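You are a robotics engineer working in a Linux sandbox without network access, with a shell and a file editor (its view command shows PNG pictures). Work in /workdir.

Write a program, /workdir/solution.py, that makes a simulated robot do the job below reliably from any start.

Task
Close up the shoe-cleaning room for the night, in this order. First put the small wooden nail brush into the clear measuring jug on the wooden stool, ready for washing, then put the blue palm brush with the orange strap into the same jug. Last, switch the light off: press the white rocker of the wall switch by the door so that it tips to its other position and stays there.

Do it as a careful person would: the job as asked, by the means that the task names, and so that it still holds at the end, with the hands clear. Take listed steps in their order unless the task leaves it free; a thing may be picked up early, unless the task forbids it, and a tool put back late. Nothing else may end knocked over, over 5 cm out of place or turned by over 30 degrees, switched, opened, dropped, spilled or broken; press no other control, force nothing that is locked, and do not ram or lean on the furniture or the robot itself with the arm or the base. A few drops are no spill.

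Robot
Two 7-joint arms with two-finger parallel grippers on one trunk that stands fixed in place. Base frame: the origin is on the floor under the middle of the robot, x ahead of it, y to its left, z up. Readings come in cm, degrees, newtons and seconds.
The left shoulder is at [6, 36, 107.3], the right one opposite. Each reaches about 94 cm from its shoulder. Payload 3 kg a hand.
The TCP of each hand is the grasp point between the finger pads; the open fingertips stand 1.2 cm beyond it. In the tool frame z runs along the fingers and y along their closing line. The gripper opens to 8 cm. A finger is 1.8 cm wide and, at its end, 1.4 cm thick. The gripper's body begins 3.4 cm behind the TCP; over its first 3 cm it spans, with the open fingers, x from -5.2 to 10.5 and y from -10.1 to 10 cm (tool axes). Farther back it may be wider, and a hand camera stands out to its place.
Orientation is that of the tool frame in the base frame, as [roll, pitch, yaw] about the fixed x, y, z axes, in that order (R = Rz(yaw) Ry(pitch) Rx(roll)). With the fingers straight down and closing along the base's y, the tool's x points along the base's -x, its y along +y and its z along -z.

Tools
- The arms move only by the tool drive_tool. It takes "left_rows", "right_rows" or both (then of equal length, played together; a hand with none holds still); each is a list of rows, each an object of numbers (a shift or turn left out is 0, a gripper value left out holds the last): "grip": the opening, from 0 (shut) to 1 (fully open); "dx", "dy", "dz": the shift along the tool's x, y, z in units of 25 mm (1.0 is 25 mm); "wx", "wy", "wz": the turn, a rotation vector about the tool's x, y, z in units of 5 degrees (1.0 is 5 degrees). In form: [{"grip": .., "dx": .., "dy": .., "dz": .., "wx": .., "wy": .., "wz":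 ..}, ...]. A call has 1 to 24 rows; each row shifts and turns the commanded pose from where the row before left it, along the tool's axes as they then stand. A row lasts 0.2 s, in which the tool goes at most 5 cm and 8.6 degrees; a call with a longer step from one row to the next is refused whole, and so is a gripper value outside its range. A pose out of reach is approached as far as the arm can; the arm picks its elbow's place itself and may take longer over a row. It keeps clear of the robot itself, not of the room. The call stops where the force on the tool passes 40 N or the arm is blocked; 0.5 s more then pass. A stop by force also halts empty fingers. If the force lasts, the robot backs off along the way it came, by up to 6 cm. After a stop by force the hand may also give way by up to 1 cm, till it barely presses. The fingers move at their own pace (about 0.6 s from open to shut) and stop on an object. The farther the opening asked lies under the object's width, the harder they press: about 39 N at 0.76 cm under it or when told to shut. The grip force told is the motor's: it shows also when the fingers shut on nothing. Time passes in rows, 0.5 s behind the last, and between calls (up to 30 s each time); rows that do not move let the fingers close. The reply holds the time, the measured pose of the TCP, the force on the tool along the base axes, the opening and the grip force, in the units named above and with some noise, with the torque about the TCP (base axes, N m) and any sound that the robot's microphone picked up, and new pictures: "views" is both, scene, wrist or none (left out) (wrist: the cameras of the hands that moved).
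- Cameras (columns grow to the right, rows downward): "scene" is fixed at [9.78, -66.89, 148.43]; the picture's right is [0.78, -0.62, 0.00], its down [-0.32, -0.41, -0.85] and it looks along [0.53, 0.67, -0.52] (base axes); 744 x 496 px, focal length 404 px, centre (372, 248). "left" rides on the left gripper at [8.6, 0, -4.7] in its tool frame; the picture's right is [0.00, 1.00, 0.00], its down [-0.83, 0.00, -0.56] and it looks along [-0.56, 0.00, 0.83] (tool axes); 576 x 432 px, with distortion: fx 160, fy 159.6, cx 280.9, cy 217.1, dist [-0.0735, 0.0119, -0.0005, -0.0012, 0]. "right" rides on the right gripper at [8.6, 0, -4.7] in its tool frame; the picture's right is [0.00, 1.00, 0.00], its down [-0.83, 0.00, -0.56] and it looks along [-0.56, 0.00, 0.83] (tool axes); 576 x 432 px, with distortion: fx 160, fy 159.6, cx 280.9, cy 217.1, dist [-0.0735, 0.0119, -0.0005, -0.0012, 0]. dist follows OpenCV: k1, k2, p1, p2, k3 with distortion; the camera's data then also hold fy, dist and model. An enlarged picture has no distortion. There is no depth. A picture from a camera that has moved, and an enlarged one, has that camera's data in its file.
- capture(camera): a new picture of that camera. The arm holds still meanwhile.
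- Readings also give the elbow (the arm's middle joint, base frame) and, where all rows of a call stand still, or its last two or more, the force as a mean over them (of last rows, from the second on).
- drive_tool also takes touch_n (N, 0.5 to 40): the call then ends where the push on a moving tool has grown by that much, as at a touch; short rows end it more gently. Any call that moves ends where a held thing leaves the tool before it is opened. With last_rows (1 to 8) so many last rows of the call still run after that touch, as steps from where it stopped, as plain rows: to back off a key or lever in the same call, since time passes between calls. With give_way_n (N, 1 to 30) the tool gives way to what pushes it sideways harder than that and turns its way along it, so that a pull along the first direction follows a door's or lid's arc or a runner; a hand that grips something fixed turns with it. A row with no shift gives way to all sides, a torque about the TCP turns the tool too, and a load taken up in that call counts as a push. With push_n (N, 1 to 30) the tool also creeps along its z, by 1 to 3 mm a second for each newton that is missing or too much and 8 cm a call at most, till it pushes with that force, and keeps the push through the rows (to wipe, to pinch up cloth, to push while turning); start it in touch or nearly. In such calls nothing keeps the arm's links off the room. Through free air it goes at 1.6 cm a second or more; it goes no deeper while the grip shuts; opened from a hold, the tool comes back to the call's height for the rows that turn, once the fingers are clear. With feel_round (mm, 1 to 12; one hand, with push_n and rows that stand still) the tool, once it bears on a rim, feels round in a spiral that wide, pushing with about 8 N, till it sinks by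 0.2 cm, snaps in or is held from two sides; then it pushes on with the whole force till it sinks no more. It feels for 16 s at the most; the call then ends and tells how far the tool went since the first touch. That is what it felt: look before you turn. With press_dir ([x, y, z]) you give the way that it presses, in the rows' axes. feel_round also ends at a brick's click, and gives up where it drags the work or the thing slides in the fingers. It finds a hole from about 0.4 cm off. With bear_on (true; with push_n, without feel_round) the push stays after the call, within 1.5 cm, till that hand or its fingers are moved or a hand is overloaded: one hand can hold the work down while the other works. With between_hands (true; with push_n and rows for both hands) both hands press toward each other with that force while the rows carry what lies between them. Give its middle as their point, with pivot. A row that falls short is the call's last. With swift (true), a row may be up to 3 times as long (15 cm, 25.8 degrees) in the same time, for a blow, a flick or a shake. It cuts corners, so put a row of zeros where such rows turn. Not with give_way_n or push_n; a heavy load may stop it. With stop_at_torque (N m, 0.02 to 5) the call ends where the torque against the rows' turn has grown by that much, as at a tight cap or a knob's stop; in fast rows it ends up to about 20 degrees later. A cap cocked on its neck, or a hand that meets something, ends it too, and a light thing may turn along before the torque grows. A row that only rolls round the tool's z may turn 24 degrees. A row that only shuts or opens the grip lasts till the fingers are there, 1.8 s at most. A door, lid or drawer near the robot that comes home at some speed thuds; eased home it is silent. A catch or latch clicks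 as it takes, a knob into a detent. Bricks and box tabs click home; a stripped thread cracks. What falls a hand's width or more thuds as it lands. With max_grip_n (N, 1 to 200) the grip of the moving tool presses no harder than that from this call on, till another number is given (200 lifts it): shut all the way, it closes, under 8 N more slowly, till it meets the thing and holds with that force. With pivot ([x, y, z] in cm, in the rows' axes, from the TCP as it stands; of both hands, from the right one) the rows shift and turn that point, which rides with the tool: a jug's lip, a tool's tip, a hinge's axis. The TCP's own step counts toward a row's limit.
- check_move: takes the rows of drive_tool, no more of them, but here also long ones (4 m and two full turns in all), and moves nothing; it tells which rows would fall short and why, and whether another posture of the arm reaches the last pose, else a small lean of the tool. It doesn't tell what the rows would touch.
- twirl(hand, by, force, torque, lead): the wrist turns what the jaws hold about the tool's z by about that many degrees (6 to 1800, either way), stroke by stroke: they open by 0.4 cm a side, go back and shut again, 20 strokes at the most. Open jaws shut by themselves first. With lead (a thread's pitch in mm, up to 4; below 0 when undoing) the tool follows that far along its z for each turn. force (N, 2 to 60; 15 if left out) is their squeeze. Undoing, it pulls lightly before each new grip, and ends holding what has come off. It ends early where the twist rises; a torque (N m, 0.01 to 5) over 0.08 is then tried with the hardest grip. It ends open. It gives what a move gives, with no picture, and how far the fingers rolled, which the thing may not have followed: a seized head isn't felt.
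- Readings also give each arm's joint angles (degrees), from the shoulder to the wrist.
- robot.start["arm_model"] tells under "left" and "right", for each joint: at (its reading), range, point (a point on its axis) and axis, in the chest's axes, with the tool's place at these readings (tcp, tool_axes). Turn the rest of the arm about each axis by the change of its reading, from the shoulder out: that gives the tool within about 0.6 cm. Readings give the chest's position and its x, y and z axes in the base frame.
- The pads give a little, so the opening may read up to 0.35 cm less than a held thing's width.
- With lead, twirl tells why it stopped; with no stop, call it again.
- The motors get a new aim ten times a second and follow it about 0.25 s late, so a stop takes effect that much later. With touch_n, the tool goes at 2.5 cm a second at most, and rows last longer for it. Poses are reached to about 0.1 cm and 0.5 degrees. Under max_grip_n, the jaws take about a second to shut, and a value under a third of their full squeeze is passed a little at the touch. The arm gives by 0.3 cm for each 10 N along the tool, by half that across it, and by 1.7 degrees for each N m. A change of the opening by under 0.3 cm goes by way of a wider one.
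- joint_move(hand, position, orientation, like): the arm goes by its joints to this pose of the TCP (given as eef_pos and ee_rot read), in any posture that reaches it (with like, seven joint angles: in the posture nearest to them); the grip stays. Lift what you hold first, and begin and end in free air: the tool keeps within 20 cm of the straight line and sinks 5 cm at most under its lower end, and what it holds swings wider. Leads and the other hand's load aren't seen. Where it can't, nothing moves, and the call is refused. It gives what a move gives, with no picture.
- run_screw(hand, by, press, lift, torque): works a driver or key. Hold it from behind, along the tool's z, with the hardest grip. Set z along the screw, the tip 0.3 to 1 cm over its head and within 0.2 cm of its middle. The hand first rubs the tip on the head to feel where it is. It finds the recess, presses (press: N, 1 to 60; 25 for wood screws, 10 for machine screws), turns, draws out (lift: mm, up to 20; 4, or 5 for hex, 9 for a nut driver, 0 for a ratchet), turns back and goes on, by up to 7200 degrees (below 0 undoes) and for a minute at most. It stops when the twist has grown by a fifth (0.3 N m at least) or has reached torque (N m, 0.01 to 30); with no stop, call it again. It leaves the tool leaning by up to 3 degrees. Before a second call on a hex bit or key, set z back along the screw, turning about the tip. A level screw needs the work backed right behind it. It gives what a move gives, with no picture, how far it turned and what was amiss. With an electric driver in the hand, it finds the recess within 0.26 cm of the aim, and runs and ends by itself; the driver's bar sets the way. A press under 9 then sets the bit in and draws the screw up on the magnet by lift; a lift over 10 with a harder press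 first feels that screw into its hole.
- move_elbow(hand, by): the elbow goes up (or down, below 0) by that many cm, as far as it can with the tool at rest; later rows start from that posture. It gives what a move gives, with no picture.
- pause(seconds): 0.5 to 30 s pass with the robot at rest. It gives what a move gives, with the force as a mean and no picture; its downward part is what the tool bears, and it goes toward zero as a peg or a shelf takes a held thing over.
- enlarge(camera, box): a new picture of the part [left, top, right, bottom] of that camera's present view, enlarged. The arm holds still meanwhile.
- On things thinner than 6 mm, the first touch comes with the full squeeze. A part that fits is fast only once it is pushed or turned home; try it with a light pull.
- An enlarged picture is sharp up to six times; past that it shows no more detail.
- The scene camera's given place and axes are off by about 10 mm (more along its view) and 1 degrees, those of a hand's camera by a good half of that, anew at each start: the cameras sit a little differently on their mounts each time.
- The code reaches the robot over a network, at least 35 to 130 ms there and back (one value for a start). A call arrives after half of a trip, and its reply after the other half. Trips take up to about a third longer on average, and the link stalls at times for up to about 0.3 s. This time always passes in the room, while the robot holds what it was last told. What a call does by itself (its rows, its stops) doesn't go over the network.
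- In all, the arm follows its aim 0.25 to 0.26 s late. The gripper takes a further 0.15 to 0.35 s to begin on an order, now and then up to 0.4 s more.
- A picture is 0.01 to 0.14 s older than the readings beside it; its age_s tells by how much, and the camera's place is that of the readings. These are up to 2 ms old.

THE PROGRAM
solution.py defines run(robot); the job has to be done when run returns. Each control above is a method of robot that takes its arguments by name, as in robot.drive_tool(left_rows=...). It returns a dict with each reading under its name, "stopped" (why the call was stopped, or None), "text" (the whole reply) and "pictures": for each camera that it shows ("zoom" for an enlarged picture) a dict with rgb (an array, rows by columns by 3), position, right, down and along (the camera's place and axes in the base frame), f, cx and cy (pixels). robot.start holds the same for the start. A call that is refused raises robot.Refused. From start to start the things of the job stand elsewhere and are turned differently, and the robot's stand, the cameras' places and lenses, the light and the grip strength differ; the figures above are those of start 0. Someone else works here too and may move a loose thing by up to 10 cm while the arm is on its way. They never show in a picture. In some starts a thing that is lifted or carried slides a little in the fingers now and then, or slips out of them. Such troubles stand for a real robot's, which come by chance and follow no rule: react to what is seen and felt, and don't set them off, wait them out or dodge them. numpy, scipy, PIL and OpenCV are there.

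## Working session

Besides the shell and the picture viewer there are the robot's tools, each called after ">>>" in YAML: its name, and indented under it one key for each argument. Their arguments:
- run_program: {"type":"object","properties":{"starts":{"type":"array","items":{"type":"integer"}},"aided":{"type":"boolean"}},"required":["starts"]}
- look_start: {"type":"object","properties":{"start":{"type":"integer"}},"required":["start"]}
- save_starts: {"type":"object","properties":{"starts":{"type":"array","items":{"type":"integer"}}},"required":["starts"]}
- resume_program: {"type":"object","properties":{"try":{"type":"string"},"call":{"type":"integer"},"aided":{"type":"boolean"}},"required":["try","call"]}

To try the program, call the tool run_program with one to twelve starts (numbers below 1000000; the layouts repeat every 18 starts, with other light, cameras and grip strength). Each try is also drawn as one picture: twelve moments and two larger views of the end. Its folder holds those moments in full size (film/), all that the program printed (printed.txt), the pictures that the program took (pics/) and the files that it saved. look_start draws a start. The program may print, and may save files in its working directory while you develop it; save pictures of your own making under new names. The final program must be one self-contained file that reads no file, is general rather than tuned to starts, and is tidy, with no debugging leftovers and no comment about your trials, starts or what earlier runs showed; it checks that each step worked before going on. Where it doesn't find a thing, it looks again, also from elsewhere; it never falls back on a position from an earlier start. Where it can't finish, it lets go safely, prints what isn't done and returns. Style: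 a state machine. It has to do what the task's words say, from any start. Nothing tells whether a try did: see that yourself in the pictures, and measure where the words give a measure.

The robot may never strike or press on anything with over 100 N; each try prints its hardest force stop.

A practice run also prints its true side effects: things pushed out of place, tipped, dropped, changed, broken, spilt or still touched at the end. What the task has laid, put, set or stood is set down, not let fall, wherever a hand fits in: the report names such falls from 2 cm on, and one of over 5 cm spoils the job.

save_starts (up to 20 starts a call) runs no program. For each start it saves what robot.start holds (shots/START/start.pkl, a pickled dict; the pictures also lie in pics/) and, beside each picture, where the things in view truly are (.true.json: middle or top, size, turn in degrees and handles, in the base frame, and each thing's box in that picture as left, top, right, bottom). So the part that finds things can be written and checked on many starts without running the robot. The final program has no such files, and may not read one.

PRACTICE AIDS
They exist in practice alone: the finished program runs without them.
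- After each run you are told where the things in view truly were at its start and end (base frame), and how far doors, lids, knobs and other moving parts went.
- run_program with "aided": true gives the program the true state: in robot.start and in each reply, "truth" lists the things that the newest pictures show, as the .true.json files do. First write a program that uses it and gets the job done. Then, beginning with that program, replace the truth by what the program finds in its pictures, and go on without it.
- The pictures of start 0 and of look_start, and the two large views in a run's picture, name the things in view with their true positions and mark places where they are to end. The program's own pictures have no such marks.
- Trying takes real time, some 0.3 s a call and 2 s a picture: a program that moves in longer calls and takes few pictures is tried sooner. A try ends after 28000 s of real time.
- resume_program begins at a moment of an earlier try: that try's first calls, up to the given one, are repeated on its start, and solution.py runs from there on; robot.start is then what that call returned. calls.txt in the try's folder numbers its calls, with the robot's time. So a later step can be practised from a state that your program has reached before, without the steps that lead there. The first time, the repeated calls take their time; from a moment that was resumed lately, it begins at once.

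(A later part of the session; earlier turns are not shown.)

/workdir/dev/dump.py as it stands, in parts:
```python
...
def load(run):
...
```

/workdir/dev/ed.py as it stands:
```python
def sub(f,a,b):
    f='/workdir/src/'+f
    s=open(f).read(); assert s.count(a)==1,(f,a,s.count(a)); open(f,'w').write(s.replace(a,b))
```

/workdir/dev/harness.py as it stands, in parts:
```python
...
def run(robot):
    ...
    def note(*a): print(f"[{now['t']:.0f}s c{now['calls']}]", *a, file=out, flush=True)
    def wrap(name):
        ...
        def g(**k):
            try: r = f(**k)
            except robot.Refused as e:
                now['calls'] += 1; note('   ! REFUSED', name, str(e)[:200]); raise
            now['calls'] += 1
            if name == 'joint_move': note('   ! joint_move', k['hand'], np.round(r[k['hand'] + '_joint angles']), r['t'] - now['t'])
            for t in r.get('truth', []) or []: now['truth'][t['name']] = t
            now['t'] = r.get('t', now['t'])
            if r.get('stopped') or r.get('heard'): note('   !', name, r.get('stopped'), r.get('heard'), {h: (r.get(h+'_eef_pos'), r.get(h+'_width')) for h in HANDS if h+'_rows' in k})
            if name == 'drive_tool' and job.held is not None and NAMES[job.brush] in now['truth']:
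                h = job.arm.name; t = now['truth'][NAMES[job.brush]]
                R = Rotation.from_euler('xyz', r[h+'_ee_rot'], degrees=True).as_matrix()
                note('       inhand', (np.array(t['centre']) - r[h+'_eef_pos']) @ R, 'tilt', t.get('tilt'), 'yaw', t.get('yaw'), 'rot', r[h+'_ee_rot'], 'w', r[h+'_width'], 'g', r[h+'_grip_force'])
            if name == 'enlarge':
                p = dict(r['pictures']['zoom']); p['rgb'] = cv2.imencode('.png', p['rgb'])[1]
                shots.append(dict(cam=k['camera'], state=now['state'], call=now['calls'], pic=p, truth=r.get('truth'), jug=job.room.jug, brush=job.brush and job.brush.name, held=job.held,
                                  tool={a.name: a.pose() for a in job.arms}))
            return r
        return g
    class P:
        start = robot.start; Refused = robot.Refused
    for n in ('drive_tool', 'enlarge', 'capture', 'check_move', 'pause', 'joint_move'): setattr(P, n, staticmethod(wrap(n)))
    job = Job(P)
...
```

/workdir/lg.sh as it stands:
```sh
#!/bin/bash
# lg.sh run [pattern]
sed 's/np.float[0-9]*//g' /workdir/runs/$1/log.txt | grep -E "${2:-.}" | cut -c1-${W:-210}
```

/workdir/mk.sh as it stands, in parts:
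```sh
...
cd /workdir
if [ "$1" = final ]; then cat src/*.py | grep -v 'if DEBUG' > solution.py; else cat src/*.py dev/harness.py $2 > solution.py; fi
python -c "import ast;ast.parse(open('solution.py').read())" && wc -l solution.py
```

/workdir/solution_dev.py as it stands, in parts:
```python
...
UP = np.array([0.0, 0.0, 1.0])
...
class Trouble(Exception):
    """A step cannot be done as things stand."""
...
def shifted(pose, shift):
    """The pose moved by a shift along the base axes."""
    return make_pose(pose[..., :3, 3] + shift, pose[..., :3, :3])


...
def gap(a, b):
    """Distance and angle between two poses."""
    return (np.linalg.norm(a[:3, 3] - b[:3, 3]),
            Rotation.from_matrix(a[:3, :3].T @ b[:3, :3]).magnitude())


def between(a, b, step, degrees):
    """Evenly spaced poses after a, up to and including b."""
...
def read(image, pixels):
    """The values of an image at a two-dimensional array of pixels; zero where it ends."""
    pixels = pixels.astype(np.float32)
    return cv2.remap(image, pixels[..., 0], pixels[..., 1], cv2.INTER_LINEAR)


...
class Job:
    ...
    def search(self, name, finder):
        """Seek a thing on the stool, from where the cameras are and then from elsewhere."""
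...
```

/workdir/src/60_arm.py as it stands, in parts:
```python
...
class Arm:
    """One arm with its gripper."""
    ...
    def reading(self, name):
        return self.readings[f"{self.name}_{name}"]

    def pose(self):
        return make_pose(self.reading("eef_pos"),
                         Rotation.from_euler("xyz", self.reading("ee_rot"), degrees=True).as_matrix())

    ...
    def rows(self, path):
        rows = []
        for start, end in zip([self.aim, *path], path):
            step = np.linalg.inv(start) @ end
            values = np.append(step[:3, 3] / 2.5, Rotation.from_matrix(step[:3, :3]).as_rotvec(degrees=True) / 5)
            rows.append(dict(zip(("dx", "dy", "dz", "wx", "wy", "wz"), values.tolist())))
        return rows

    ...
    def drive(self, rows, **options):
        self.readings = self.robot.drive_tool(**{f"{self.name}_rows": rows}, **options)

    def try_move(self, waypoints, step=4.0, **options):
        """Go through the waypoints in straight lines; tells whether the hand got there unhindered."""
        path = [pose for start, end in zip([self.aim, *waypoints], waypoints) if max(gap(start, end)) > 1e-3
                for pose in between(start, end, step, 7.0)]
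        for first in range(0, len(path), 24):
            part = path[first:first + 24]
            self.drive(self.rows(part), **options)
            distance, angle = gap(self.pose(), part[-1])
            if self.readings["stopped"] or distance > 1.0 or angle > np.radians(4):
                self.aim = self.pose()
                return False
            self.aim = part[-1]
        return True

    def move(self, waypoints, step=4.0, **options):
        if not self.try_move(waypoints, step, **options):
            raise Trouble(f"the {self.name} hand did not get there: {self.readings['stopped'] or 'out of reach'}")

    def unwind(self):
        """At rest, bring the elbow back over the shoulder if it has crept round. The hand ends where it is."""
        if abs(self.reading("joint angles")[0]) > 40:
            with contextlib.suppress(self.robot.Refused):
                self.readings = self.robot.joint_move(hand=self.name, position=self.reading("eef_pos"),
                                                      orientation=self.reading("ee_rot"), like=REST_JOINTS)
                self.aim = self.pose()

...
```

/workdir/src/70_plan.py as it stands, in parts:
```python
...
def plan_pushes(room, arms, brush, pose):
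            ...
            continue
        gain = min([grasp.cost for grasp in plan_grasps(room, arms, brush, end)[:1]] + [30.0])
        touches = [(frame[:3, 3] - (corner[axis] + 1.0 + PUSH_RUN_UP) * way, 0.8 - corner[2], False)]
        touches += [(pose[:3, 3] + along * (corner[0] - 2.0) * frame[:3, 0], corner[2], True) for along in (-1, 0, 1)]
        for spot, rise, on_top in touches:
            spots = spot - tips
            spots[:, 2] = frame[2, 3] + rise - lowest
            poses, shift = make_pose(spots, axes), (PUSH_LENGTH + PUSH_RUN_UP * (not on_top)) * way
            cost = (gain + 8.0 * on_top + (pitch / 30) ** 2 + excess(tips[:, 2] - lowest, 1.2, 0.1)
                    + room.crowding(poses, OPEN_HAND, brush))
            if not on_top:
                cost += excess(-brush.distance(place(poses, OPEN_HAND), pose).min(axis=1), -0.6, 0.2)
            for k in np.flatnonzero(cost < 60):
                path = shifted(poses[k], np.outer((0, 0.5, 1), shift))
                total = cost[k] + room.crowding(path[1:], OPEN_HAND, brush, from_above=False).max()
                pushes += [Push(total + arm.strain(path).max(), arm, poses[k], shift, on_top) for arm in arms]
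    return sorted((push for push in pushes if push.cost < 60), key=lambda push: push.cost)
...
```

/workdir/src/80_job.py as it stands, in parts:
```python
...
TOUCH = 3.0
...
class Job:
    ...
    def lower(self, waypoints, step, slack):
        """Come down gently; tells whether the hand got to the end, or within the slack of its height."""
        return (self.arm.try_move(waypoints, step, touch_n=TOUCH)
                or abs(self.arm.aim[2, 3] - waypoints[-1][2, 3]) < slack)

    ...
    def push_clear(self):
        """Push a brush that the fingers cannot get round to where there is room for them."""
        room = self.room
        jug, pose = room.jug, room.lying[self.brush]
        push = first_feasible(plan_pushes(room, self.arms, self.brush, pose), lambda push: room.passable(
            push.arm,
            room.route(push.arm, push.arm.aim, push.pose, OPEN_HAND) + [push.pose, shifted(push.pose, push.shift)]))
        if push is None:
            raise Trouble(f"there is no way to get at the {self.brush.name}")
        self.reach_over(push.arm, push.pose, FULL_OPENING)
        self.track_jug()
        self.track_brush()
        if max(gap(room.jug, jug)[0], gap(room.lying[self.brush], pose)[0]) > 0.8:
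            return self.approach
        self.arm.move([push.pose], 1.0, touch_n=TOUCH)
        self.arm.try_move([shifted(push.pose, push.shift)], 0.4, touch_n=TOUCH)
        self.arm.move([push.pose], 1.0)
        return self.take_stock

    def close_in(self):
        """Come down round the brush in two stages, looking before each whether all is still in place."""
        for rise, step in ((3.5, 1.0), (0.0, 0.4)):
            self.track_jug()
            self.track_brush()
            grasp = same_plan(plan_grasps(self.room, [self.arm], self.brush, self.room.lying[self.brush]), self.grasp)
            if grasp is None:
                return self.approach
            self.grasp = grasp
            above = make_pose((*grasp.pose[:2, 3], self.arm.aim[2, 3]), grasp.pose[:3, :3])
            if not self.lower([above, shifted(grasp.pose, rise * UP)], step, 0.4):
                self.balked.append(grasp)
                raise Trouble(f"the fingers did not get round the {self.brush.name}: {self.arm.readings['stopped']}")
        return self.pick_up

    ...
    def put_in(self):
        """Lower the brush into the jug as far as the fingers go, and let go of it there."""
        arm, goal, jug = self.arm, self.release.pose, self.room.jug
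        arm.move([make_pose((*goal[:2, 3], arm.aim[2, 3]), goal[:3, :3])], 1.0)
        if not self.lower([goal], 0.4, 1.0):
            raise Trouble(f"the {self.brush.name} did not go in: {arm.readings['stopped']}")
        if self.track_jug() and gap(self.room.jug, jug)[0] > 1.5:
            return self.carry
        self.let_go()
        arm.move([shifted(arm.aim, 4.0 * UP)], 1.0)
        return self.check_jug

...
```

```bash
cd /workdir/dev && python - <<'E'
from ed import sub
sub('80_job.py','''        self.arm.move([push.pose], 1.0, touch_n=TOUCH)
        self.arm.try_move([shifted(push.pose, push.shift)], 0.4, touch_n=TOUCH)
        self.arm.move([push.pose], 1.0)
        return self.take_stock
''','''        arm, start, end = push.arm, push.pose, shifted(push.pose, push.shift)
        if push.on_top:
            arm.move([shifted(start, UP)], 1.0, touch_n=TOUCH)
            arm.wipe(push.shift)
            arm.move([shifted(end, 2.0 * UP), shifted(start, 2.0 * UP)], 1.0)
        else:
            arm.move([start], 1.0, touch_n=TOUCH)
            arm.try_move([end], 0.4, touch_n=TOUCH)
            arm.move([start], 1.0)
        return self.take_stock
''')
sub('60_arm.py','''    def move(self, waypoints, step=4.0, **options):
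        if not self.try_move(waypoints, step, **options):
            raise Trouble(f"the {self.name} hand did not get there: {self.readings['stopped'] or 'out of reach'}")
''','''    def hindrance(self):
        return self.readings["stopped"] or "the arm fell short"

    def move(self, waypoints, step=4.0, **options):
        if not self.try_move(waypoints, step, **options):
            raise Trouble(f"the {self.name} hand did not get there: {self.hindrance()}")

    def wipe(self, shift):
        """Sink till the hand bears lightly on what is under it, and make a level stroke."""
        stroke = self.rows(between(self.aim, shifted(self.aim, shift), 0.4, 7.0))
        self.drive([{}] * 10 + stroke, push_n=4.0, press_dir=(-self.aim[2, :3]).tolist())
        self.aim = self.pose()
''')
sub('80_job.py','''did not get round the {self.brush.name}: {self.arm.readings['stopped']}")''','''did not get round the {self.brush.name}: {self.arm.hindrance()}")''')
sub('80_job.py','''did not go in: {arm.readings['stopped']}")''','''did not go in: {arm.hindrance()}")''')
E
cat > x_drag.py <<'E'


def HOOK(job, now, note, robot):
    approach = job.approach; count = {}
    plain = plan_pushes
    def only_top(room, arms, brush, pose):
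        k = count[brush]; axis = (1, 0, 1)[k - 1]
        p = [q for q in plain(room, arms, brush, pose) if q.on_top and abs(q.shift @ pose[:3, axis]) > 3]
        if p: note('EXP drag', brush.name, 'from', now['truth'][{'n': 'nail brush', 'p': 'blue palm brush'}[brush.name[0]]], 'shift', p[0].shift, 'at', p[0].pose[:3, 3], 'tilt', np.degrees(np.arccos(-p[0].pose[2, 2] * .99999)))
        return p
    globals()['plan_pushes'] = only_top
    wipe = Arm.wipe
    def w(self, shift):
        p = self.pose()[:3, 3]; wipe(self, shift); note('EXP wipe', self.pose()[:3, 3] - p, self.reading('wrist_force'), self.readings['text'][:300])
    Arm.wipe = w
    def approach2():
        count[job.brush] = count.get(job.brush, 0) + 1
        note('EXP lies', now['truth'][{'n': 'nail brush', 'p': 'blue palm brush'}[job.brush.name[0]]])
        return job.push_clear if count[job.brush] <= 2 else approach()
    job.approach = approach2
E
cd ..; ./mk.sh dev dev/x_drag.py
```

```text
1640 solution.py
```

>>> run_program:
  starts: [63,65]
  aided: true

```text
start 63: the program ran to its end; ended at 285 s after 246 calls; force stops 0; side effects: none; picture: runs/023_start63/film.png
truly, at the start (base frame, cm): nail brush middle [45.2, -32.8, 51.7], turned -29.0 degrees; measuring jug middle [49.7, 16.1, 57.2], turned 60.0 degrees; blue palm brush middle [34.3, 14.6, 51.4], turned 129.0 degrees; light switch rocker middle [83.6, -20.0, 119.3], turned to 7.0 degrees (shut -7.0, open 7.0)
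truly, at the end (base frame, cm): nail brush middle [49.2, 14.4, 52.1], turned 28.0 degrees; measuring jug middle [49.7, 16.1, 57.2], turned 60.0 degrees; blue palm brush middle [49.4, 14.1, 55.4], turned 126.0 degrees; light switch rocker middle [83.6, -20.0, 119.3], turned to -6.9 degrees (shut -7.0, open 7.0)
truly, parts that move: light switch rocker turns from -7 (shut) to 7 (open) degrees: 7 at the start, -6.9 to 7 on the way, -6.9 at the end
push_clear: there is no way to get at the palm brush
press_switch: the right hand did not get there: the arm fell short
Done: both brushes are in the jug and the light is off.

start 65: the program ran to its end; ended at 298 s after 250 calls; force stops 1, the hardest at 40 N; side effects: none; picture: runs/023_start65/film.png
truly, at the start (base frame, cm): nail brush middle [45.6, -20.4, 51.7], turned -62.0 degrees; measuring jug middle [46.9, 2.7, 57.2], turned 118.0 degrees; blue palm brush middle [29.8, 12.1, 51.4], turned -115.0 degrees; light switch rocker middle [83.6, -10.0, 119.3], turned to 7.0 degrees (shut -7.0, open 7.0)
truly, at the end (base frame, cm): nail brush middle [47.6, 1.4, 52.1], turned -48.0 degrees; measuring jug middle [46.9, 2.7, 57.2], turned 118.0 degrees; blue palm brush middle [47.5, 1.4, 55.2], turned -127.0 degrees; light switch rocker middle [83.6, -10.0, 119.3], turned to -6.9 degrees (shut -7.0, open 7.0)
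truly, parts that move: light switch rocker turns from -7 (shut) to 7 (open) degrees: 7 at the start, -6.9 to 7 on the way, -6.9 at the end
take_stock: the right hand did not get there: the arm fell short
Done: both brushes are in the jug and the light is off.
```

```bash
cd /workdir && for r in 023_start63 023_start65; do echo == $r; W=330 ./lg.sh $r 'EXP|!|TROUBLE|press_switch|push_clear cpu' | cut -c1-330; done
```

```text
== 023_start63
[41s c35] EXP lies {'name': 'nail brush', 'centre': [45.2, -32.8, 51.7], 'size': [9.5, 3.6, 3.4], 'yaw': -29.0, 'tilt': 0, 'foot_top_z': [50.0, 53.4]}
[41s c35] EXP drag nail brush from {'name': 'nail brush', 'centre': [45.2, -32.8, 51.7], 'size': [9.5, 3.6, 3.4], 'yaw': -29.0, 'tilt': 0, 'foot_top_z': [50.0, 53.4]} shift [2.48 4.34 0.  ] at [ 45.14 -27.29  54.75] tilt 0.25623472915884415
[65s c46] EXP wipe [ 2.37  4.25 -1.37] [0.1, 0.6, -0.1] t: 65.3
[68s c47] push_clear cpu 5.4 right [45.14, -27.29, 56.8] [-179.9, 0.0, 150.2] w 7.99 q [ 14  59  -5 132 -22 -12  62] aimerr [ 0.   -0.    0.05]
[72s c57] EXP lies {'name': 'nail brush', 'centre': [46.6, -30.2, 51.8], 'size': [9.5, 3.6, 3.4], 'yaw': -25.0, 'tilt': 90, 'foot_top_z': [50.0, 53.6]}
[72s c57] EXP drag nail brush from {'name': 'nail brush', 'centre': [46.6, -30.2, 51.8], 'size': [9.5, 3.6, 3.4], 'yaw': -25.0, 'tilt': 90, 'foot_top_z': [50.0, 53.6]} shift [ 4.52 -2.14 -0.  ] at [ 51.41 -26.26  55.24] tilt 0.25623472915884415
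[100s c69] EXP wipe [ 4.36 -2.16 -2.15] [0.5, -0.3, 0.3] t: 100.5
[103s c70] push_clear cpu 8.2 right [51.43, -26.29, 57.41] [179.9, -0.1, -25.1] w 7.99 q [   7   59   -1  122  -32   -1 -116] aimerr [ 0.02 -0.03  0.17]
[110s c81] EXP lies {'name': 'nail brush', 'centre': [46.8, -30.2, 51.8], 'size': [9.5, 3.6, 3.4], 'yaw': -25.0, 'tilt': 90, 'foot_top_z': [50.0, 53.6]}
[158s c130] EXP lies {'name': 'blue palm brush', 'centre': [34.3, 14.6, 51.4], 'size': [8.2, 5.0, 2.9], 'yaw': 129.0, 'tilt': 0, 'foot_top_z': [50.0, 52.9]}
[158s c130] EXP drag palm brush from {'name': 'blue palm brush', 'centre': [34.3, 14.6, 51.4], 'size': [8.2, 5.0, 2.9], 'yaw': 129.0, 'tilt': 0, 'foot_top_z': [50.0, 52.9]} shift [ 3.94  3.08 -0.  ] at [33.46 20.94 54.24] tilt 0.25623472915884415
[181s c141] EXP wipe [ 3.82  3.09 -1.29] [-2.1, -1.6, 6.2] t: 181.4
[184s c142] push_clear cpu 3.6 right [33.51, 20.86, 56.12] [179.4, 0.0, 173.3] w 7.97 q [ 47  74  16  85 -38  26  93] aimerr [ 0.05 -0.08 -0.12]
[189s c152] EXP lies {'name': 'blue palm brush', 'centre': [38.1, 17.6, 51.4], 'size': [8.2, 5.0, 2.9], 'yaw': 127.0, 'tilt': 0, 'foot_top_z': [50.0, 52.9]}
[189s c152]   TROUBLE Trouble('there is no way to get at the palm brush')
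[189s c152] push_clear cpu 1.3 right [41.98, -30.34, 111.48] [179.6, 0.2, 179.8] w 7.97 q [-10 -36  16 145  10  70   0] aimerr [-0.02 -0.34 -0.52]
[193s c162] EXP lies {'name': 'blue palm brush', 'centre': [38.1, 17.6, 51.4], 'size': [8.2, 5.0, 2.9], 'yaw': 127.0, 'tilt': 0, 'foot_top_z': [50.0, 52.9]}
[232s c197]    ! drive_tool None thud {'right': ([48.31, 15.83, 65.93], 5.61)}
[251s c216]   TROUBLE Trouble('the right hand did not get there: the arm fell short')
[251s c216] press_switch cpu 0.0 right [80.76, -20.77, 120.2] [178.2, 70.0, 178.3] w 0.0 q [-123  -27  126  107   -8  -13   31] aimerr [0. 0. 0.]
[278s c243]    ! drive_tool None click {'right': ([82.02, -19.88, 120.72], 0.0)}
[285s c246] press_switch cpu 0.1 right [41.84, -29.78, 111.76] [179.9, 0.2, -179.9] w 0.0 q [-38 -47  39 144  28  77 -16] aimerr [-0.16  0.22 -0.24]
== 023_start65
[41s c35] EXP lies {'name': 'nail brush', 'centre': [45.6, -20.4, 51.7], 'size': [9.5, 3.6, 3.4], 'yaw': -62.0, 'tilt': 0, 'foot_top_z': [50.0, 53.4]}
[41s c35] EXP drag nail brush from {'name': 'nail brush', 'centre': [45.6, -20.4, 51.7], 'size': [9.5, 3.6, 3.4], 'yaw': -62.0, 'tilt': 0, 'foot_top_z': [50.0, 53.4]} shift [ 4.42  2.35 -0.  ] at [ 51.09 -20.58  54.82] tilt 0.2562347291602665
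[64s c46]    ! drive_tool stopped in row 13 (right hand): the force on the tool passed its limit at 40 N (the readings are from after the stop); the commanded pose is now the measured one None {'right': ([51.31, -20.49, 54.59], 7.98)}
[64s c46] EXP wipe [ 0.34  0.06 -1.28] [-0.4, 0.4, 0.3] t: 63.9
[67s c47] push_clear cpu 5.4 right [51.1, -20.54, 56.9] [-179.7, 0.1, -62.2] w 7.98 q [ 12  60   0 119 -37   0 -69] aimerr [0.01 0.04 0.08]
[73s c58] EXP lies {'name': 'nail brush', 'centre': [45.6, -20.4, 51.7], 'size': [9.5, 3.6, 3.4], 'yaw': -62.0, 'tilt': 0, 'foot_top_z': [50.0, 53.4]}
[73s c58] EXP drag nail brush from {'name': 'nail brush', 'centre': [45.6, -20.4, 51.7], 'size': [9.5, 3.6, 3.4], 'yaw': -62.0, 'tilt': 0, 'foot_top_z': [50.0, 53.4]} shift [-2.33  4.42  0.  ] at [ 51.13 -20.54  54.86] tilt 0.25623472915884415
[97s c69] EXP wipe [-2.35  4.32 -1.21] [0.7, -0.6, 3.5] t: 97.0
[99s c70] push_clear cpu 5.2 right [51.06, -20.52, 56.79] [-180.0, 0.0, -62.3] w 7.98 q [ 12  60   1 119 -37   1 -68] aimerr [-0.07  0.02 -0.07]
[105s c81] EXP lies {'name': 'nail brush', 'centre': [44.7, -18.6, 51.7], 'size': [9.5, 3.6, 3.4], 'yaw': -62.0, 'tilt': 0, 'foot_top_z': [50.0, 53.4]}
[141s c115]    ! drive_tool None thud {'right': ([47.74, 1.38, 61.92], 4.26)}
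[150s c131] EXP lies {'name': 'blue palm brush', 'centre': [29.8, 12.1, 51.5], 'size': [8.2, 5.0, 2.9], 'yaw': -115.0, 'tilt': 0, 'foot_top_z': [50.0, 52.9]}
[150s c131] EXP drag palm brush from {'name': 'blue palm brush', 'centre': [29.8, 12.1, 51.5], 'size': [8.2, 5.0, 2.9], 'yaw': -115.0, 'tilt': 0, 'foot_top_z': [50.0, 52.9]} shift [ 4.56 -2.05 -0.  ] at [31.53 18.75 54.15] tilt 0.25623472915884415
[176s c143] EXP wipe [ 4.55 -2.04 -0.6 ] [-1.4, 0.3, 8.0] t: 175.7
[178s c144] push_clear cpu 4.7 right [31.57, 18.63, 55.88] [-179.5, -0.1, -9.0] w 7.95 q [ 44  73  18  91 -47  24 -77] aimerr [ 0.04 -0.12 -0.27]
[186s c146]   TROUBLE Trouble('the right hand did not get there: the arm fell short')
[187s c157] EXP lies {'name': 'blue palm brush', 'centre': [32.2, 11.2, 51.4], 'size': [8.2, 5.0, 2.9], 'yaw': -116.0, 'tilt': 0, 'foot_top_z': [50.0, 52.9]}
[187s c157] EXP drag palm brush from {'name': 'blue palm brush', 'centre': [32.2, 11.2, 51.4], 'size': [8.2, 5.0, 2.9], 'yaw': -116.0, 'tilt': 0, 'foot_top_z': [50.0, 52.9]} shift [2.16 4.51 0.  ] at [31.98 15.96 54.19] tilt 0.25623472915884415
[215s c169] EXP wipe [ 2.12  4.45 -0.97] [-0.2, -1.0, 4.6] t: 215.0
[217s c170] push_clear cpu 6.7 right [32.04, 16.03, 56.03] [-179.7, -0.2, 4.6] w 7.93 q [ 42  70  17  96 -50  21 -89] aimerr [ 0.06  0.07 -0.16]
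[226s c181] EXP lies {'name': 'blue palm brush', 'centre': [34.3, 15.4, 51.5], 'size': [8.2, 5.0, 2.9], 'yaw': -116.0, 'tilt': 0, 'foot_top_z': [50.0, 52.9]}
[290s c246]    ! drive_tool None click {'right': ([81.97, -10.15, 120.72], 0.0)}
[298s c250] press_switch cpu 0.1 right [42.07, -30.16, 111.68] [179.8, 0.1, -179.8] w 0.0 q [ -6 -36  12 145   8  70   2] aimerr [ 0.07 -0.16 -0.32]
```

```bash
cd /workdir && grep -h 'joint_move' runs/0{18,19,20,21,22,23}*/log.txt | cut -c1-140 | head -30; python - <<'E'
import glob,re,numpy as np
pairs=[]
for f in sorted(glob.glob('runs/0[12][089123]_*/log.txt')):
    if f[5:8]<'018': continue
    rest=None
    for l in open(f):
        m=re.search(r'\] (\w+) cpu \S+ (\w+) \[.*q \[([^\]]*)\]',l)
        if not m: continue
        q=[int(x) for x in m[3].split()]
        if m[1]=='take_stock': rest=(m[2],q[0]); worst=0
        elif m[1] in('approach','close_in','carry','put_in') and rest and rest[0]==m[2] and abs(q[0])>60: pairs.append((f[5:16],m[1],rest,q))
for p in pairs: print(p)
E
W=200 ./lg.sh 023_start63 'take_stock cpu|press_switch cpu|locate_switch cpu'
```

```text
[198s c184]    ! joint_move right [-46. -50.  43. 142.  32.  81. -21.] 4.099999999999994
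[107s c99]    ! joint_move right [-34. -44.  35. 143.  24.  76. -13.] 2.9000000000000057
[155s c148]    ! joint_move right [-34. -43.  35. 144.  24.  75. -13.] 1.299999999999983
[180s c174]    ! joint_move right [-39. -47.  39. 143.  28.  78. -16.] 0.8000000000000114
[172s c174]    ! joint_move right [-46. -51.  44. 142.  33.  81. -20.] 4.5
[162s c165]    ! joint_move right [-34. -44.  36. 144.  25.  76. -13.] 3.799999999999983
[171s c157]    ! joint_move right [  3. -35.   5. 145.   3.  70.   6.] 5.0
[248s c222]    ! joint_move right [  3. -34.   5. 144.   3.  71.   7.] 2.0
[86s c67]    ! joint_move left [  4. -35.   6. 144.   3.  70.   7.] 2.1000000000000085
[134s c103]    ! joint_move right [  3. -35.   6. 145.   3.  70.   7.] 2.1000000000000227
[184s c144]    ! joint_move left [  3. -35.   5. 144.   3.  71.   6.] 2.0999999999999943
[232s c180]    ! joint_move right [  4. -35.   5. 145.   4.  70.   6.] 2.4000000000000057
[282s c221]    ! joint_move left [  3. -35.   6. 145.   3.  69.   7.] 2.099999999999966
[298s c232]    ! joint_move right [  3. -35.   5. 144.   3.  70.   7.] 1.8000000000000114
[378s c298]    ! joint_move left [  4. -36.   5. 145.   3.  70.   6.] 2.099999999999966
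[394s c309]    ! joint_move right [  3. -35.   5. 145.   3.  70.   6.] 2.3999999999999773
[471s c375]    ! joint_move left [  3. -35.   5. 144.   3.  70.   7.] 2.099999999999966
[486s c386]    ! joint_move right [  3. -35.   6. 144.   3.  70.   7.] 2.2999999999999545
[126s c113]    ! joint_move right [  3. -34.   5. 144.   3.  71.   6.] 2.0
[177s c153]    ! joint_move left [  3. -35.   5. 145.   3.  70.   6.] 2.0999999999999943
[290s c254]    ! joint_move right [  3. -35.   6. 144.   3.  70.   6.] 5.2000000000000455
[320s c304]    ! joint_move left [  4. -35.   5. 145.   4.  70.   7.] 2.0
[361s c343]    ! joint_move right [  3. -35.   6. 144.   3.  70.   6.] 2.1000000000000227
[402s c390]    ! joint_move left [  3. -34.   5. 144.   3.  70.   7.] 2.1999999999999886
[443s c429]    ! joint_move right [  3. -34.   5. 144.   3.  71.   7.] 2.3999999999999773
[487s c476]    ! joint_move left [  3. -35.   5. 144.   3.  70.   7.] 2.099999999999966
[529s c515]    ! joint_move right [  4. -35.   5. 145.   3.  70.   6.] 2.400000000000091
[572s c562]    ! joint_move left [  4. -35.   6. 145.   3.  70.   7.] 2.199999999999932
[611s c601]    ! joint_move right [  3. -35.   5. 144.   3.  70.   6.] 2.2999999999999545
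[653s c648]    ! joint_move left [  4. -36.   5. 145.   3.  70.   7.] 2.099999999999909
('018_start37', 'approach', ('right', 0), [76, 60, -36, 125, 34, 2, 57])
('018_start37', 'close_in', ('right', 0), [68, 85, -28, 102, 35, -2, 64])
('018_start37', 'approach', ('right', -34), [-89, -63, 147, 94, 50, 40, -78])
('018_start37', 'close_in', ('right', -34), [-94, -90, 148, 69, 60, 38, -78])
('018_start37', 'carry', ('right', -34), [-118, -71, 131, 93, 68, 50, -65])
('018_start37', 'put_in', ('right', -34), [-118, -73, 132, 92, 69, 49, -65])
('019_start53', 'approach', ('right', 2), [66, 51, -14, 108, -57, 21, -56])
('019_start53', 'close_in', ('right', 2), [66, 79, -15, 85, -56, 17, -49])
('020_start71', 'approach', ('right', 12), [76, 52, -24, 111, -42, 15, -65])
('020_start71', 'close_in', ('right', 12), [74, 80, -23, 88, -38, 11, -59])
('022_start54', 'approach', ('right', -14), [78, 57, -40, 130, 19, 13, 91])
('022_start54', 'close_in', ('right', -14), [69, 81, -29, 109, 22, 7, 96])
('022_start56', 'approach', ('left', 11), [92, 73, -52, 126, -21, -12, -71])
('022_start56', 'close_in', ('left', 11), [88, 99, -46, 103, -12, -10, -62])
('022_start58', 'approach', ('right', -32), [-71, -56, 137, 122, 41, 54, -40])
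('022_start58', 'close_in', ('right', -32), [-99, -61, 164, 113, 18, 39, -23])
('022_start58', 'approach', ('right', -38), [-73, -56, 137, 119, 44, 59, -34])
('022_start58', 'close_in', ('right', -38), [-81, -71, 146, 108, 50, 53, -35])
[36s c25] locate_switch cpu 0.8 right [66.34, -32.88, 125.34] [179.8, 44.9, 179.7] w 7.99 q [-12 -14  15 124   3  24   2] aimerr [0.09 0.12 0.09]
[41s c35] take_stock cpu 1.0 right [42.13, -29.83, 112.09] [179.8, -0.1, 179.9] w 7.99 q [ -7 -36  14 144   9  71   2] aimerr [0.13 0.17 0.09]
[72s c57] take_stock cpu 1.1 right [42.16, -30.02, 112.02] [179.6, -0.1, 179.9] w 7.99 q [ -9 -36  16 144  10  71   0] aimerr [ 0.16 -0.02  0.02]
[110s c81] take_stock cpu 1.2 right [41.91, -30.13, 112.15] [179.8, -0.1, -179.8] w 7.99 q [-12 -37  18 144  11  72  -1] aimerr [-0.09 -0.13  0.15]
[158s c130] take_stock cpu 1.1 right [41.96, -30.14, 112.14] [-180.0, 0.1, -179.7] w 7.98 q [ -8 -36  15 144   9  71   1] aimerr [-0.04 -0.14  0.14]
[189s c152] take_stock cpu 1.1 right [41.98, -30.34, 111.48] [179.6, 0.2, 179.8] w 7.97 q [-10 -36  16 145  10  70   0] aimerr [-0.02 -0.34 -0.52]
[193s c162] take_stock cpu 1.2 right [42.0, -30.36, 111.47] [179.6, 0.2, 179.8] w 7.97 q [-10 -36  16 145  10  70   0] aimerr [ 0.   -0.36 -0.53]
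[241s c213] take_stock cpu 1.0 right [41.93, -30.58, 111.3] [179.4, 0.1, 179.8] w 8.01 q [-12 -37  17 146  12  70  -2] aimerr [-0.07 -0.58 -0.7 ]
[251s c216] press_switch cpu 0.0 right [80.76, -20.77, 120.2] [178.2, 70.0, 178.3] w 0.0 q [-123  -27  126  107   -8  -13   31] aimerr [0. 0. 0.]
[259s c228] take_stock cpu 1.3 right [41.99, -29.77, 111.95] [-180.0, 0.1, 179.7] w 0.63 q [-26 -41  30 144  20  74  -8] aimerr [-0.01  0.23 -0.05]
[285s c246] press_switch cpu 0.1 right [41.84, -29.78, 111.76] [179.9, 0.2, -179.9] w 0.0 q [-38 -47  39 144  28  77 -16] aimerr [-0.16  0.22 -0.24]
```

```bash
cd /workdir && python - <<'E'
import glob,re,numpy as np
for f in sorted(glob.glob('runs/0[12]*/log.txt')):
    if f[5:8] not in ('018','019','022','023'): continue
    out=[]
    for l in open(f):
        m=re.search(r'\] (\w+) cpu \S+ (\w+) \[.*q \[([^\]]*)\] aimerr \[([^\]]*)\]',l)
        if m and m[1] in('survey','take_stock','close_in','put_in','press_switch'):
            e=np.array(m[4].split(),float); out.append(f"{m[1][0]}{m[2][0]}{np.linalg.norm(e):.1f}")
    print(f[5:16],' '.join(out[:26]))
E
grep -h 'commanded pose' runs/0{18,19,20,21,22,23}*/log.txt | sed 's/.*stopped in row [0-9]* ([a-z]* hand)//; s/{.*//' | sort | uniq -c; W=250 ./lg.sh 023_start63 'cpu' | sed -n 14,30p
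```

```text
018_start36 sr0.1 tr0.2 cr0.1 tr0.1 cr0.1 pr0.1 tr0.0 cl0.2 pl0.2 tl0.1 pr0.0
018_start37 sr0.1 tr0.2 cr0.1 cr0.0 pr0.1 tr0.0 cr0.2 pr0.1 tr0.0 pr0.0
018_start38 sr0.3 tr0.2 cl0.2 cl0.2 pl0.1 tl0.2 cl0.2 pl0.2 tl0.2 pr0.0
018_start39 sr0.0 tr0.1 cr0.1 pr0.1 tr0.2 cr0.1 pr0.3 tr0.4 pr0.5
018_start40 sr0.1 tr0.2 cr0.2 pr0.2 tr0.5 cr0.3 cr0.3 pr0.4 tr0.3 pr0.5
018_start41 sr0.1 tr0.2 cr0.2 tr0.4 cr0.2 tr0.1 cr0.1 pr0.1 tr0.2 cl0.0 tl0.4 cr0.0 tr0.2 cl0.3 pl0.4 tl0.6 pr0.3
018_start42 sr0.4 tr0.1 cr0.2 pr0.2 tr0.1 cl0.2 cl0.3 pl0.3 tl0.3 pr0.1
018_start43 sr0.1 tr0.3 cr0.1 pr0.2 tl0.3 cl0.1 pl0.1 tl0.2 pr0.0
018_start44 sr0.1 tr0.2 cr0.2 pr0.3 tr0.3 cl0.1 pl0.1 tl0.3 pr0.2
019_start45 sr0.2 tr0.1 cr0.1 cr0.1 tr0.2 cr0.3 pr0.3 tr0.2 cr0.4 pr0.4 tr0.6 pr0.5
019_start46 sr0.1 tr0.6 cr0.2 pr0.2 tr0.2 cl0.1 pl0.1 tl0.2 pr0.0
019_start47 sr0.1 tr0.3 cr0.1 pr0.1 tr0.0 cr0.1 pr0.1 tr0.0 pr0.4
019_start48 sr0.4 tr0.2 cl0.2 cl0.1 tl0.3 cl0.2 tl0.7 cl0.3 pl0.2 tl0.1 cr0.0 tr0.3 cr0.1 pr0.2 tr0.4 pr0.3
019_start49 sr0.1 tr0.1 cr0.1 pr0.2 tr0.3 cl0.0 pl0.1 tl0.2 pr0.3
019_start50 sr0.1 tr0.2 cr0.0 pr0.1 tr0.1 cl0.1 tl0.4 cl0.2 pl0.1 tl0.2 pr0.3
019_start51 sr0.2 tr0.2 cr0.1 pr0.1 tr0.1 cr0.2 pr0.1 tr0.1 pr0.1
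019_start52 sr0.2 tr0.1 cl0.1 pl0.1 tl0.4 cl0.2 pl0.1 tl0.2 pr0.3
019_start53 sr0.1 tr0.1 cr0.1 cr0.1 pr0.1 tr0.1 cr0.2 pr0.3 tr0.3 pr0.5
022_start54 sr0.2 tr0.2 cr0.1 cr0.1 tr0.0 cr0.2 pr0.2 tr0.1 cl0.1 tl0.1 cl0.2 pl0.2 tl0.3 pr0.2
022_start56 sr0.2 tr0.3 cl0.1 tl0.1 cl0.2 pl0.4 tl0.3 cl0.3 tl0.3 tr0.2 cl0.4 pl0.4 tl0.3 pr0.1
022_start57 sr0.2 tr0.3 cr0.2 tr0.3 cr0.2 pr0.0 pr0.0 pr0.1 tr0.3 cr0.3 cr0.3 tr0.2 tr0.3 cr0.2 pr0.2 tr0.1 pr0.2
022_start58 sr0.1 tr0.1 cr0.1 tr0.2 tr0.4 tr0.4 tr0.2 cr0.3 pr0.3 tr0.3 cr0.4 tr0.4 cr0.0 tr0.2 cr0.0 tr0.0 cr0.2 pr0.2 tr0.3 pr0.1
022_start59 sr0.1 tr0.0 cr0.0 tr0.1 tr0.1 tr0.1 tr0.1 tr0.1 tr0.1 tr0.1 tr0.1 tr0.1 tr0.1 tr0.1 tr0.1 tr0.1 tr0.1 tr0.1
022_start60 sr0.3 tr0.3 cr0.3 tr0.2 tl0.7 cr0.0 tr0.2 cl0.3 tl0.3 cl0.4 pl0.3 tl0.8 cl0.6 tl0.3 cl0.2 pl0.1 tl0.4 pr0.4
022_start61 sr0.2 tr0.4 cr0.3 tr0.3 cr0.5 tr0.7 cl0.5 pl0.5 tl0.7 cl0.6 tl0.4 cl0.6 pl0.5 tl0.4 pr0.0
022_start70 sr0.2 tr0.2 cl0.2 cl0.1 tl0.2 cl0.1 pl0.1 tl0.3 cl0.2 tl0.2 cl0.3 pl0.3 tl0.4 pr0.2
023_start63 sr0.2 tr0.2 tr0.2 tr0.2 cr0.1 pr0.3 tr0.2 tr0.6 tr0.6 cr0.3 pr0.4 tr0.9 pr0.0 tr0.2 pr0.4
023_start65 sr0.2 tr0.2 tr0.1 tr0.2 cr0.1 pr0.1 tr0.4 tr0.0 tr0.1 tr0.5 cl0.2 pl0.1 tl0.2 pr0.4
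      2 : the arm was blocked (arm near the robot's body); the commanded pose is now the measured one None 
      2 : the arm was blocked (arm near the robot's body); the commanded pose is now the measured one")
     22 : the force on the tool changed by as much as was asked; the commanded pose now lies on the row's line, as far along as the tool got None 
     18 : the force on the tool changed by as much as was asked; the commanded pose now lies on the row's line, as far along as the tool got")
      1 : the force on the tool passed its limit at 40 N (the readings are from after the stop); the commanded pose is now the measured one None 
      9 : the held thing left the tool; the commanded pose is now the measured one None 
      6 : the held thing left the tool; the commanded pose is now the measured one thud 
      6 : the held thing left the tool; the commanded pose is now the measured one')
[154s c120] check_jug cpu 0.3 right [48.66, 14.84, 72.77] [179.9, 0.0, -160.2] w 7.98 q [ 30  54  22  95 -30  37  48] aimerr [-0.31  0.    0.12]
[158s c130] take_stock cpu 1.1 right [41.96, -30.14, 112.14] [-180.0, 0.1, -179.7] w 7.98 q [ -8 -36  15 144   9  71   1] aimerr [-0.04 -0.14  0.14]
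[184s c142] push_clear cpu 3.6 right [33.51, 20.86, 56.12] [179.4, 0.0, 173.3] w 7.97 q [ 47  74  16  85 -38  26  93] aimerr [ 0.05 -0.08 -0.12]
[189s c152] take_stock cpu 1.1 right [41.98, -30.34, 111.48] [179.6, 0.2, 179.8] w 7.97 q [-10 -36  16 145  10  70   0] aimerr [-0.02 -0.34 -0.52]
[189s c152] push_clear cpu 1.3 right [41.98, -30.34, 111.48] [179.6, 0.2, 179.8] w 7.97 q [-10 -36  16 145  10  70   0] aimerr [-0.02 -0.34 -0.52]
[193s c153] recover cpu 0.0 right [42.0, -30.36, 111.47] [179.6, 0.2, 179.8] w 7.97 q [-10 -36  16 145  10  70   0] aimerr [ 0.   -0.36 -0.53]
[193s c162] take_stock cpu 1.2 right [42.0, -30.36, 111.47] [179.6, 0.2, 179.8] w 7.97 q [-10 -36  16 145  10  70   0] aimerr [ 0.   -0.36 -0.53]
[203s c167] approach cpu 0.7 right [36.75, 19.16, 68.99] [-179.8, -14.5, -63.5] w 7.97 q [ 45  57  20  92 -41  48 -27] aimerr [ 0.03 -0.16 -0.07]
[216s c181] close_in cpu 3.3 right [36.91, 19.35, 51.75] [-179.8, -14.5, -63.0] w 7.97 q [ 51  84  15  67 -42  44 -29] aimerr [ 0.1  -0.01 -0.31]
[220s c183] pick_up cpu 0.1 right [35.86, 19.38, 54.82] [-179.8, -14.5, -63.0] w 4.91 q [ 51  78  15  75 -43  43 -26] aimerr [ 0.05  0.02 -0.24]
[224s c185] carry cpu 0.1 right [48.14, 15.73, 71.62] [-179.6, 10.5, -70.2] w 4.91 q [ 21  58  30  97 -33  29 -44] aimerr [-0.01 -0.26 -0.29]
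[224s c191] take_aim cpu 0.8 right [48.14, 15.73, 71.62] [-179.6, 10.5, -70.2] w 4.91 q [ 21  58  30  97 -33  29 -44] aimerr [-0.01 -0.26 -0.29]
[234s c198] put_in cpu 0.6 right [48.3, 15.69, 69.87] [-179.6, 10.5, -70.1] w 5.61 q [ 22  60  29  96 -33  28 -44] aimerr [ 0.05 -0.3  -0.28]
[236s c203] check_jug cpu 0.3 right [48.39, 15.62, 75.84] [-179.6, 10.5, -70.1] w 8.01 q [ 19  53  32 100 -31  31 -45] aimerr [ 0.14 -0.37 -0.31]
[241s c213] take_stock cpu 1.0 right [41.93, -30.58, 111.3] [179.4, 0.1, 179.8] w 8.01 q [-12 -37  17 146  12  70  -2] aimerr [-0.07 -0.58 -0.7 ]
[251s c216] press_switch cpu 0.0 right [80.76, -20.77, 120.2] [178.2, 70.0, 178.3] w 0.0 q [-123  -27  126  107   -8  -13   31] aimerr [0. 0. 0.]
[254s c218] recover cpu 0.0 right [80.75, -20.77, 120.2] [178.1, 70.0, 178.2] w 0.63 q [-123  -27  126  107   -8  -13   31] aimerr [-0.01  0.    0.  ]
```

```bash
cd /workdir/dev && python - <<'E'
from ed import sub
sub('60_arm.py','''
    def wipe(self, shift):
        """Sink till the hand bears lightly on what is under it, and make a level stroke."""
        stroke = self.rows(between(self.aim, shifted(self.aim, shift), 0.4, 7.0))
        self.drive([{}] * 10 + stroke, push_n=4.0, press_dir=(-self.aim[2, :3]).tolist())
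        self.aim = self.pose()
''','')
sub('60_arm.py','''tells whether the hand got there unhindered."""
''','''tells whether the hand got there unhindered."""
        if gap(self.aim, self.pose())[0] > 0.2:
            self.aim = self.pose()
''')
sub('60_arm.py','''[0]) > 40:''','''[0]) > 25:''')
sub('80_job.py','''        if push.on_top:
            arm.move([shifted(start, UP)], 1.0, touch_n=TOUCH)
            arm.wipe(push.shift)
            arm.move([shifted(end, 2.0 * UP), shifted(start, 2.0 * UP)], 1.0)
        else:
            arm.move([start], 1.0, touch_n=TOUCH)
            arm.try_move([end], 0.4, touch_n=TOUCH)
''','''        if not self.lower([start], 0.4, 0.8):
            raise Trouble(f"the finger did not get to the {self.brush.name}: {arm.hindrance()}")
        if push.on_top:
            arm.try_move([shifted(arm.aim, push.shift)], 0.12, push_n=TOUCH, press_dir=(-start[2, :3]).tolist())
            arm.move([shifted(end, 2.0 * UP), shifted(start, 2.0 * UP)], 1.0)
        else:
            arm.try_move([end], 0.4, touch_n=TOUCH)
''')
sub('70_plan.py','8.0 * on_top','12.0 * on_top')
# resuming: build a start from fresh pictures
s=open('harness.py').read()
s=s.replace('''    class P:
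        start = robot.start; Refused = robot.Refused
''','''    start0 = robot.start
    if len(start0.get('pictures') or {}) < 3 or 'arm_model' not in start0:
        start0 = dict(robot.pause(seconds=0.5))
        start0['pictures'] = {n: robot.capture(camera=n)['pictures'][n] for n in ('scene', 'left', 'right')}
        start0['arm_model'] = {h: {'point': [[6.0, s * 36.0, 0.0]]} for h, s in (('left', 1), ('right', -1))}
    class P:
        start = start0; Refused = robot.Refused
''')
s=s.replace("if r.get('stopped') or r.get('heard'):","if 'push_n' in k: note('   ! wipe', r.get(job.arm.name + '_eef_pos'), r.get(job.arm.name + '_wrist_force'))\n            if r.get('stopped') or r.get('heard'):")
open('harness.py','w').write(s)
E
python - <<'E'
import pickle
s=pickle.load(open('/workdir/shots/59/start.pkl','rb')); print(s['arm_model']['left']['point'][0],s['chest position'])
E
cd ..; ./mk.sh dev; sed -n 66,74p runs/022_start59/calls.txt | cut -c1-150
```

```text
[6.0, 36.0, 0.0] [-0.02, 0.01, 107.31]
1622 solution.py
66 75.1 s enlarge
67 75.5 s enlarge
68 75.6 s enlarge
69 75.8 s enlarge
70 79.7 s drive_tool
71 79.8 s enlarge
72 79.9 s enlarge
73 80.0 s enlarge
74 80.7 s enlarge
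```

```bash
cd /workdir; ls; ls runs | tail -30; cat mk.sh; wc -l src/*.py
```

```text
dev
lg.sh
mk.sh
mont.py
pics
runs
shots
solution.py
solution_dev.py
src
start0
tab.py
018_start42
018_start43
018_start44
019_start45
019_start46
019_start47
019_start48
019_start49
019_start50
019_start51
019_start52
019_start53
020_start55
020_start57
020_start62
020_start64
020_start70
020_start71
021_start57
021_start70
022_start54
022_start56
022_start57
022_start58
022_start59
022_start60
022_start61
022_start70
023_start63
023_start65
#!/bin/bash
# mk.sh dev|final
cd /workdir
if [ "$1" = final ]; then cat src/*.py | grep -v 'if DEBUG' > solution.py; else cat src/*.py dev/harness.py $2 > solution.py; fi
python -c "import ast;ast.parse(open('solution.py').read())" && wc -l solution.py
   92 src/00_head.py
   87 src/10_view.py
  123 src/20_stool.py
  149 src/30_jug.py
  242 src/40_brush.py
   64 src/50_switch.py
  135 src/60_arm.py
  242 src/70_plan.py
  403 src/80_job.py
 1537 total
```

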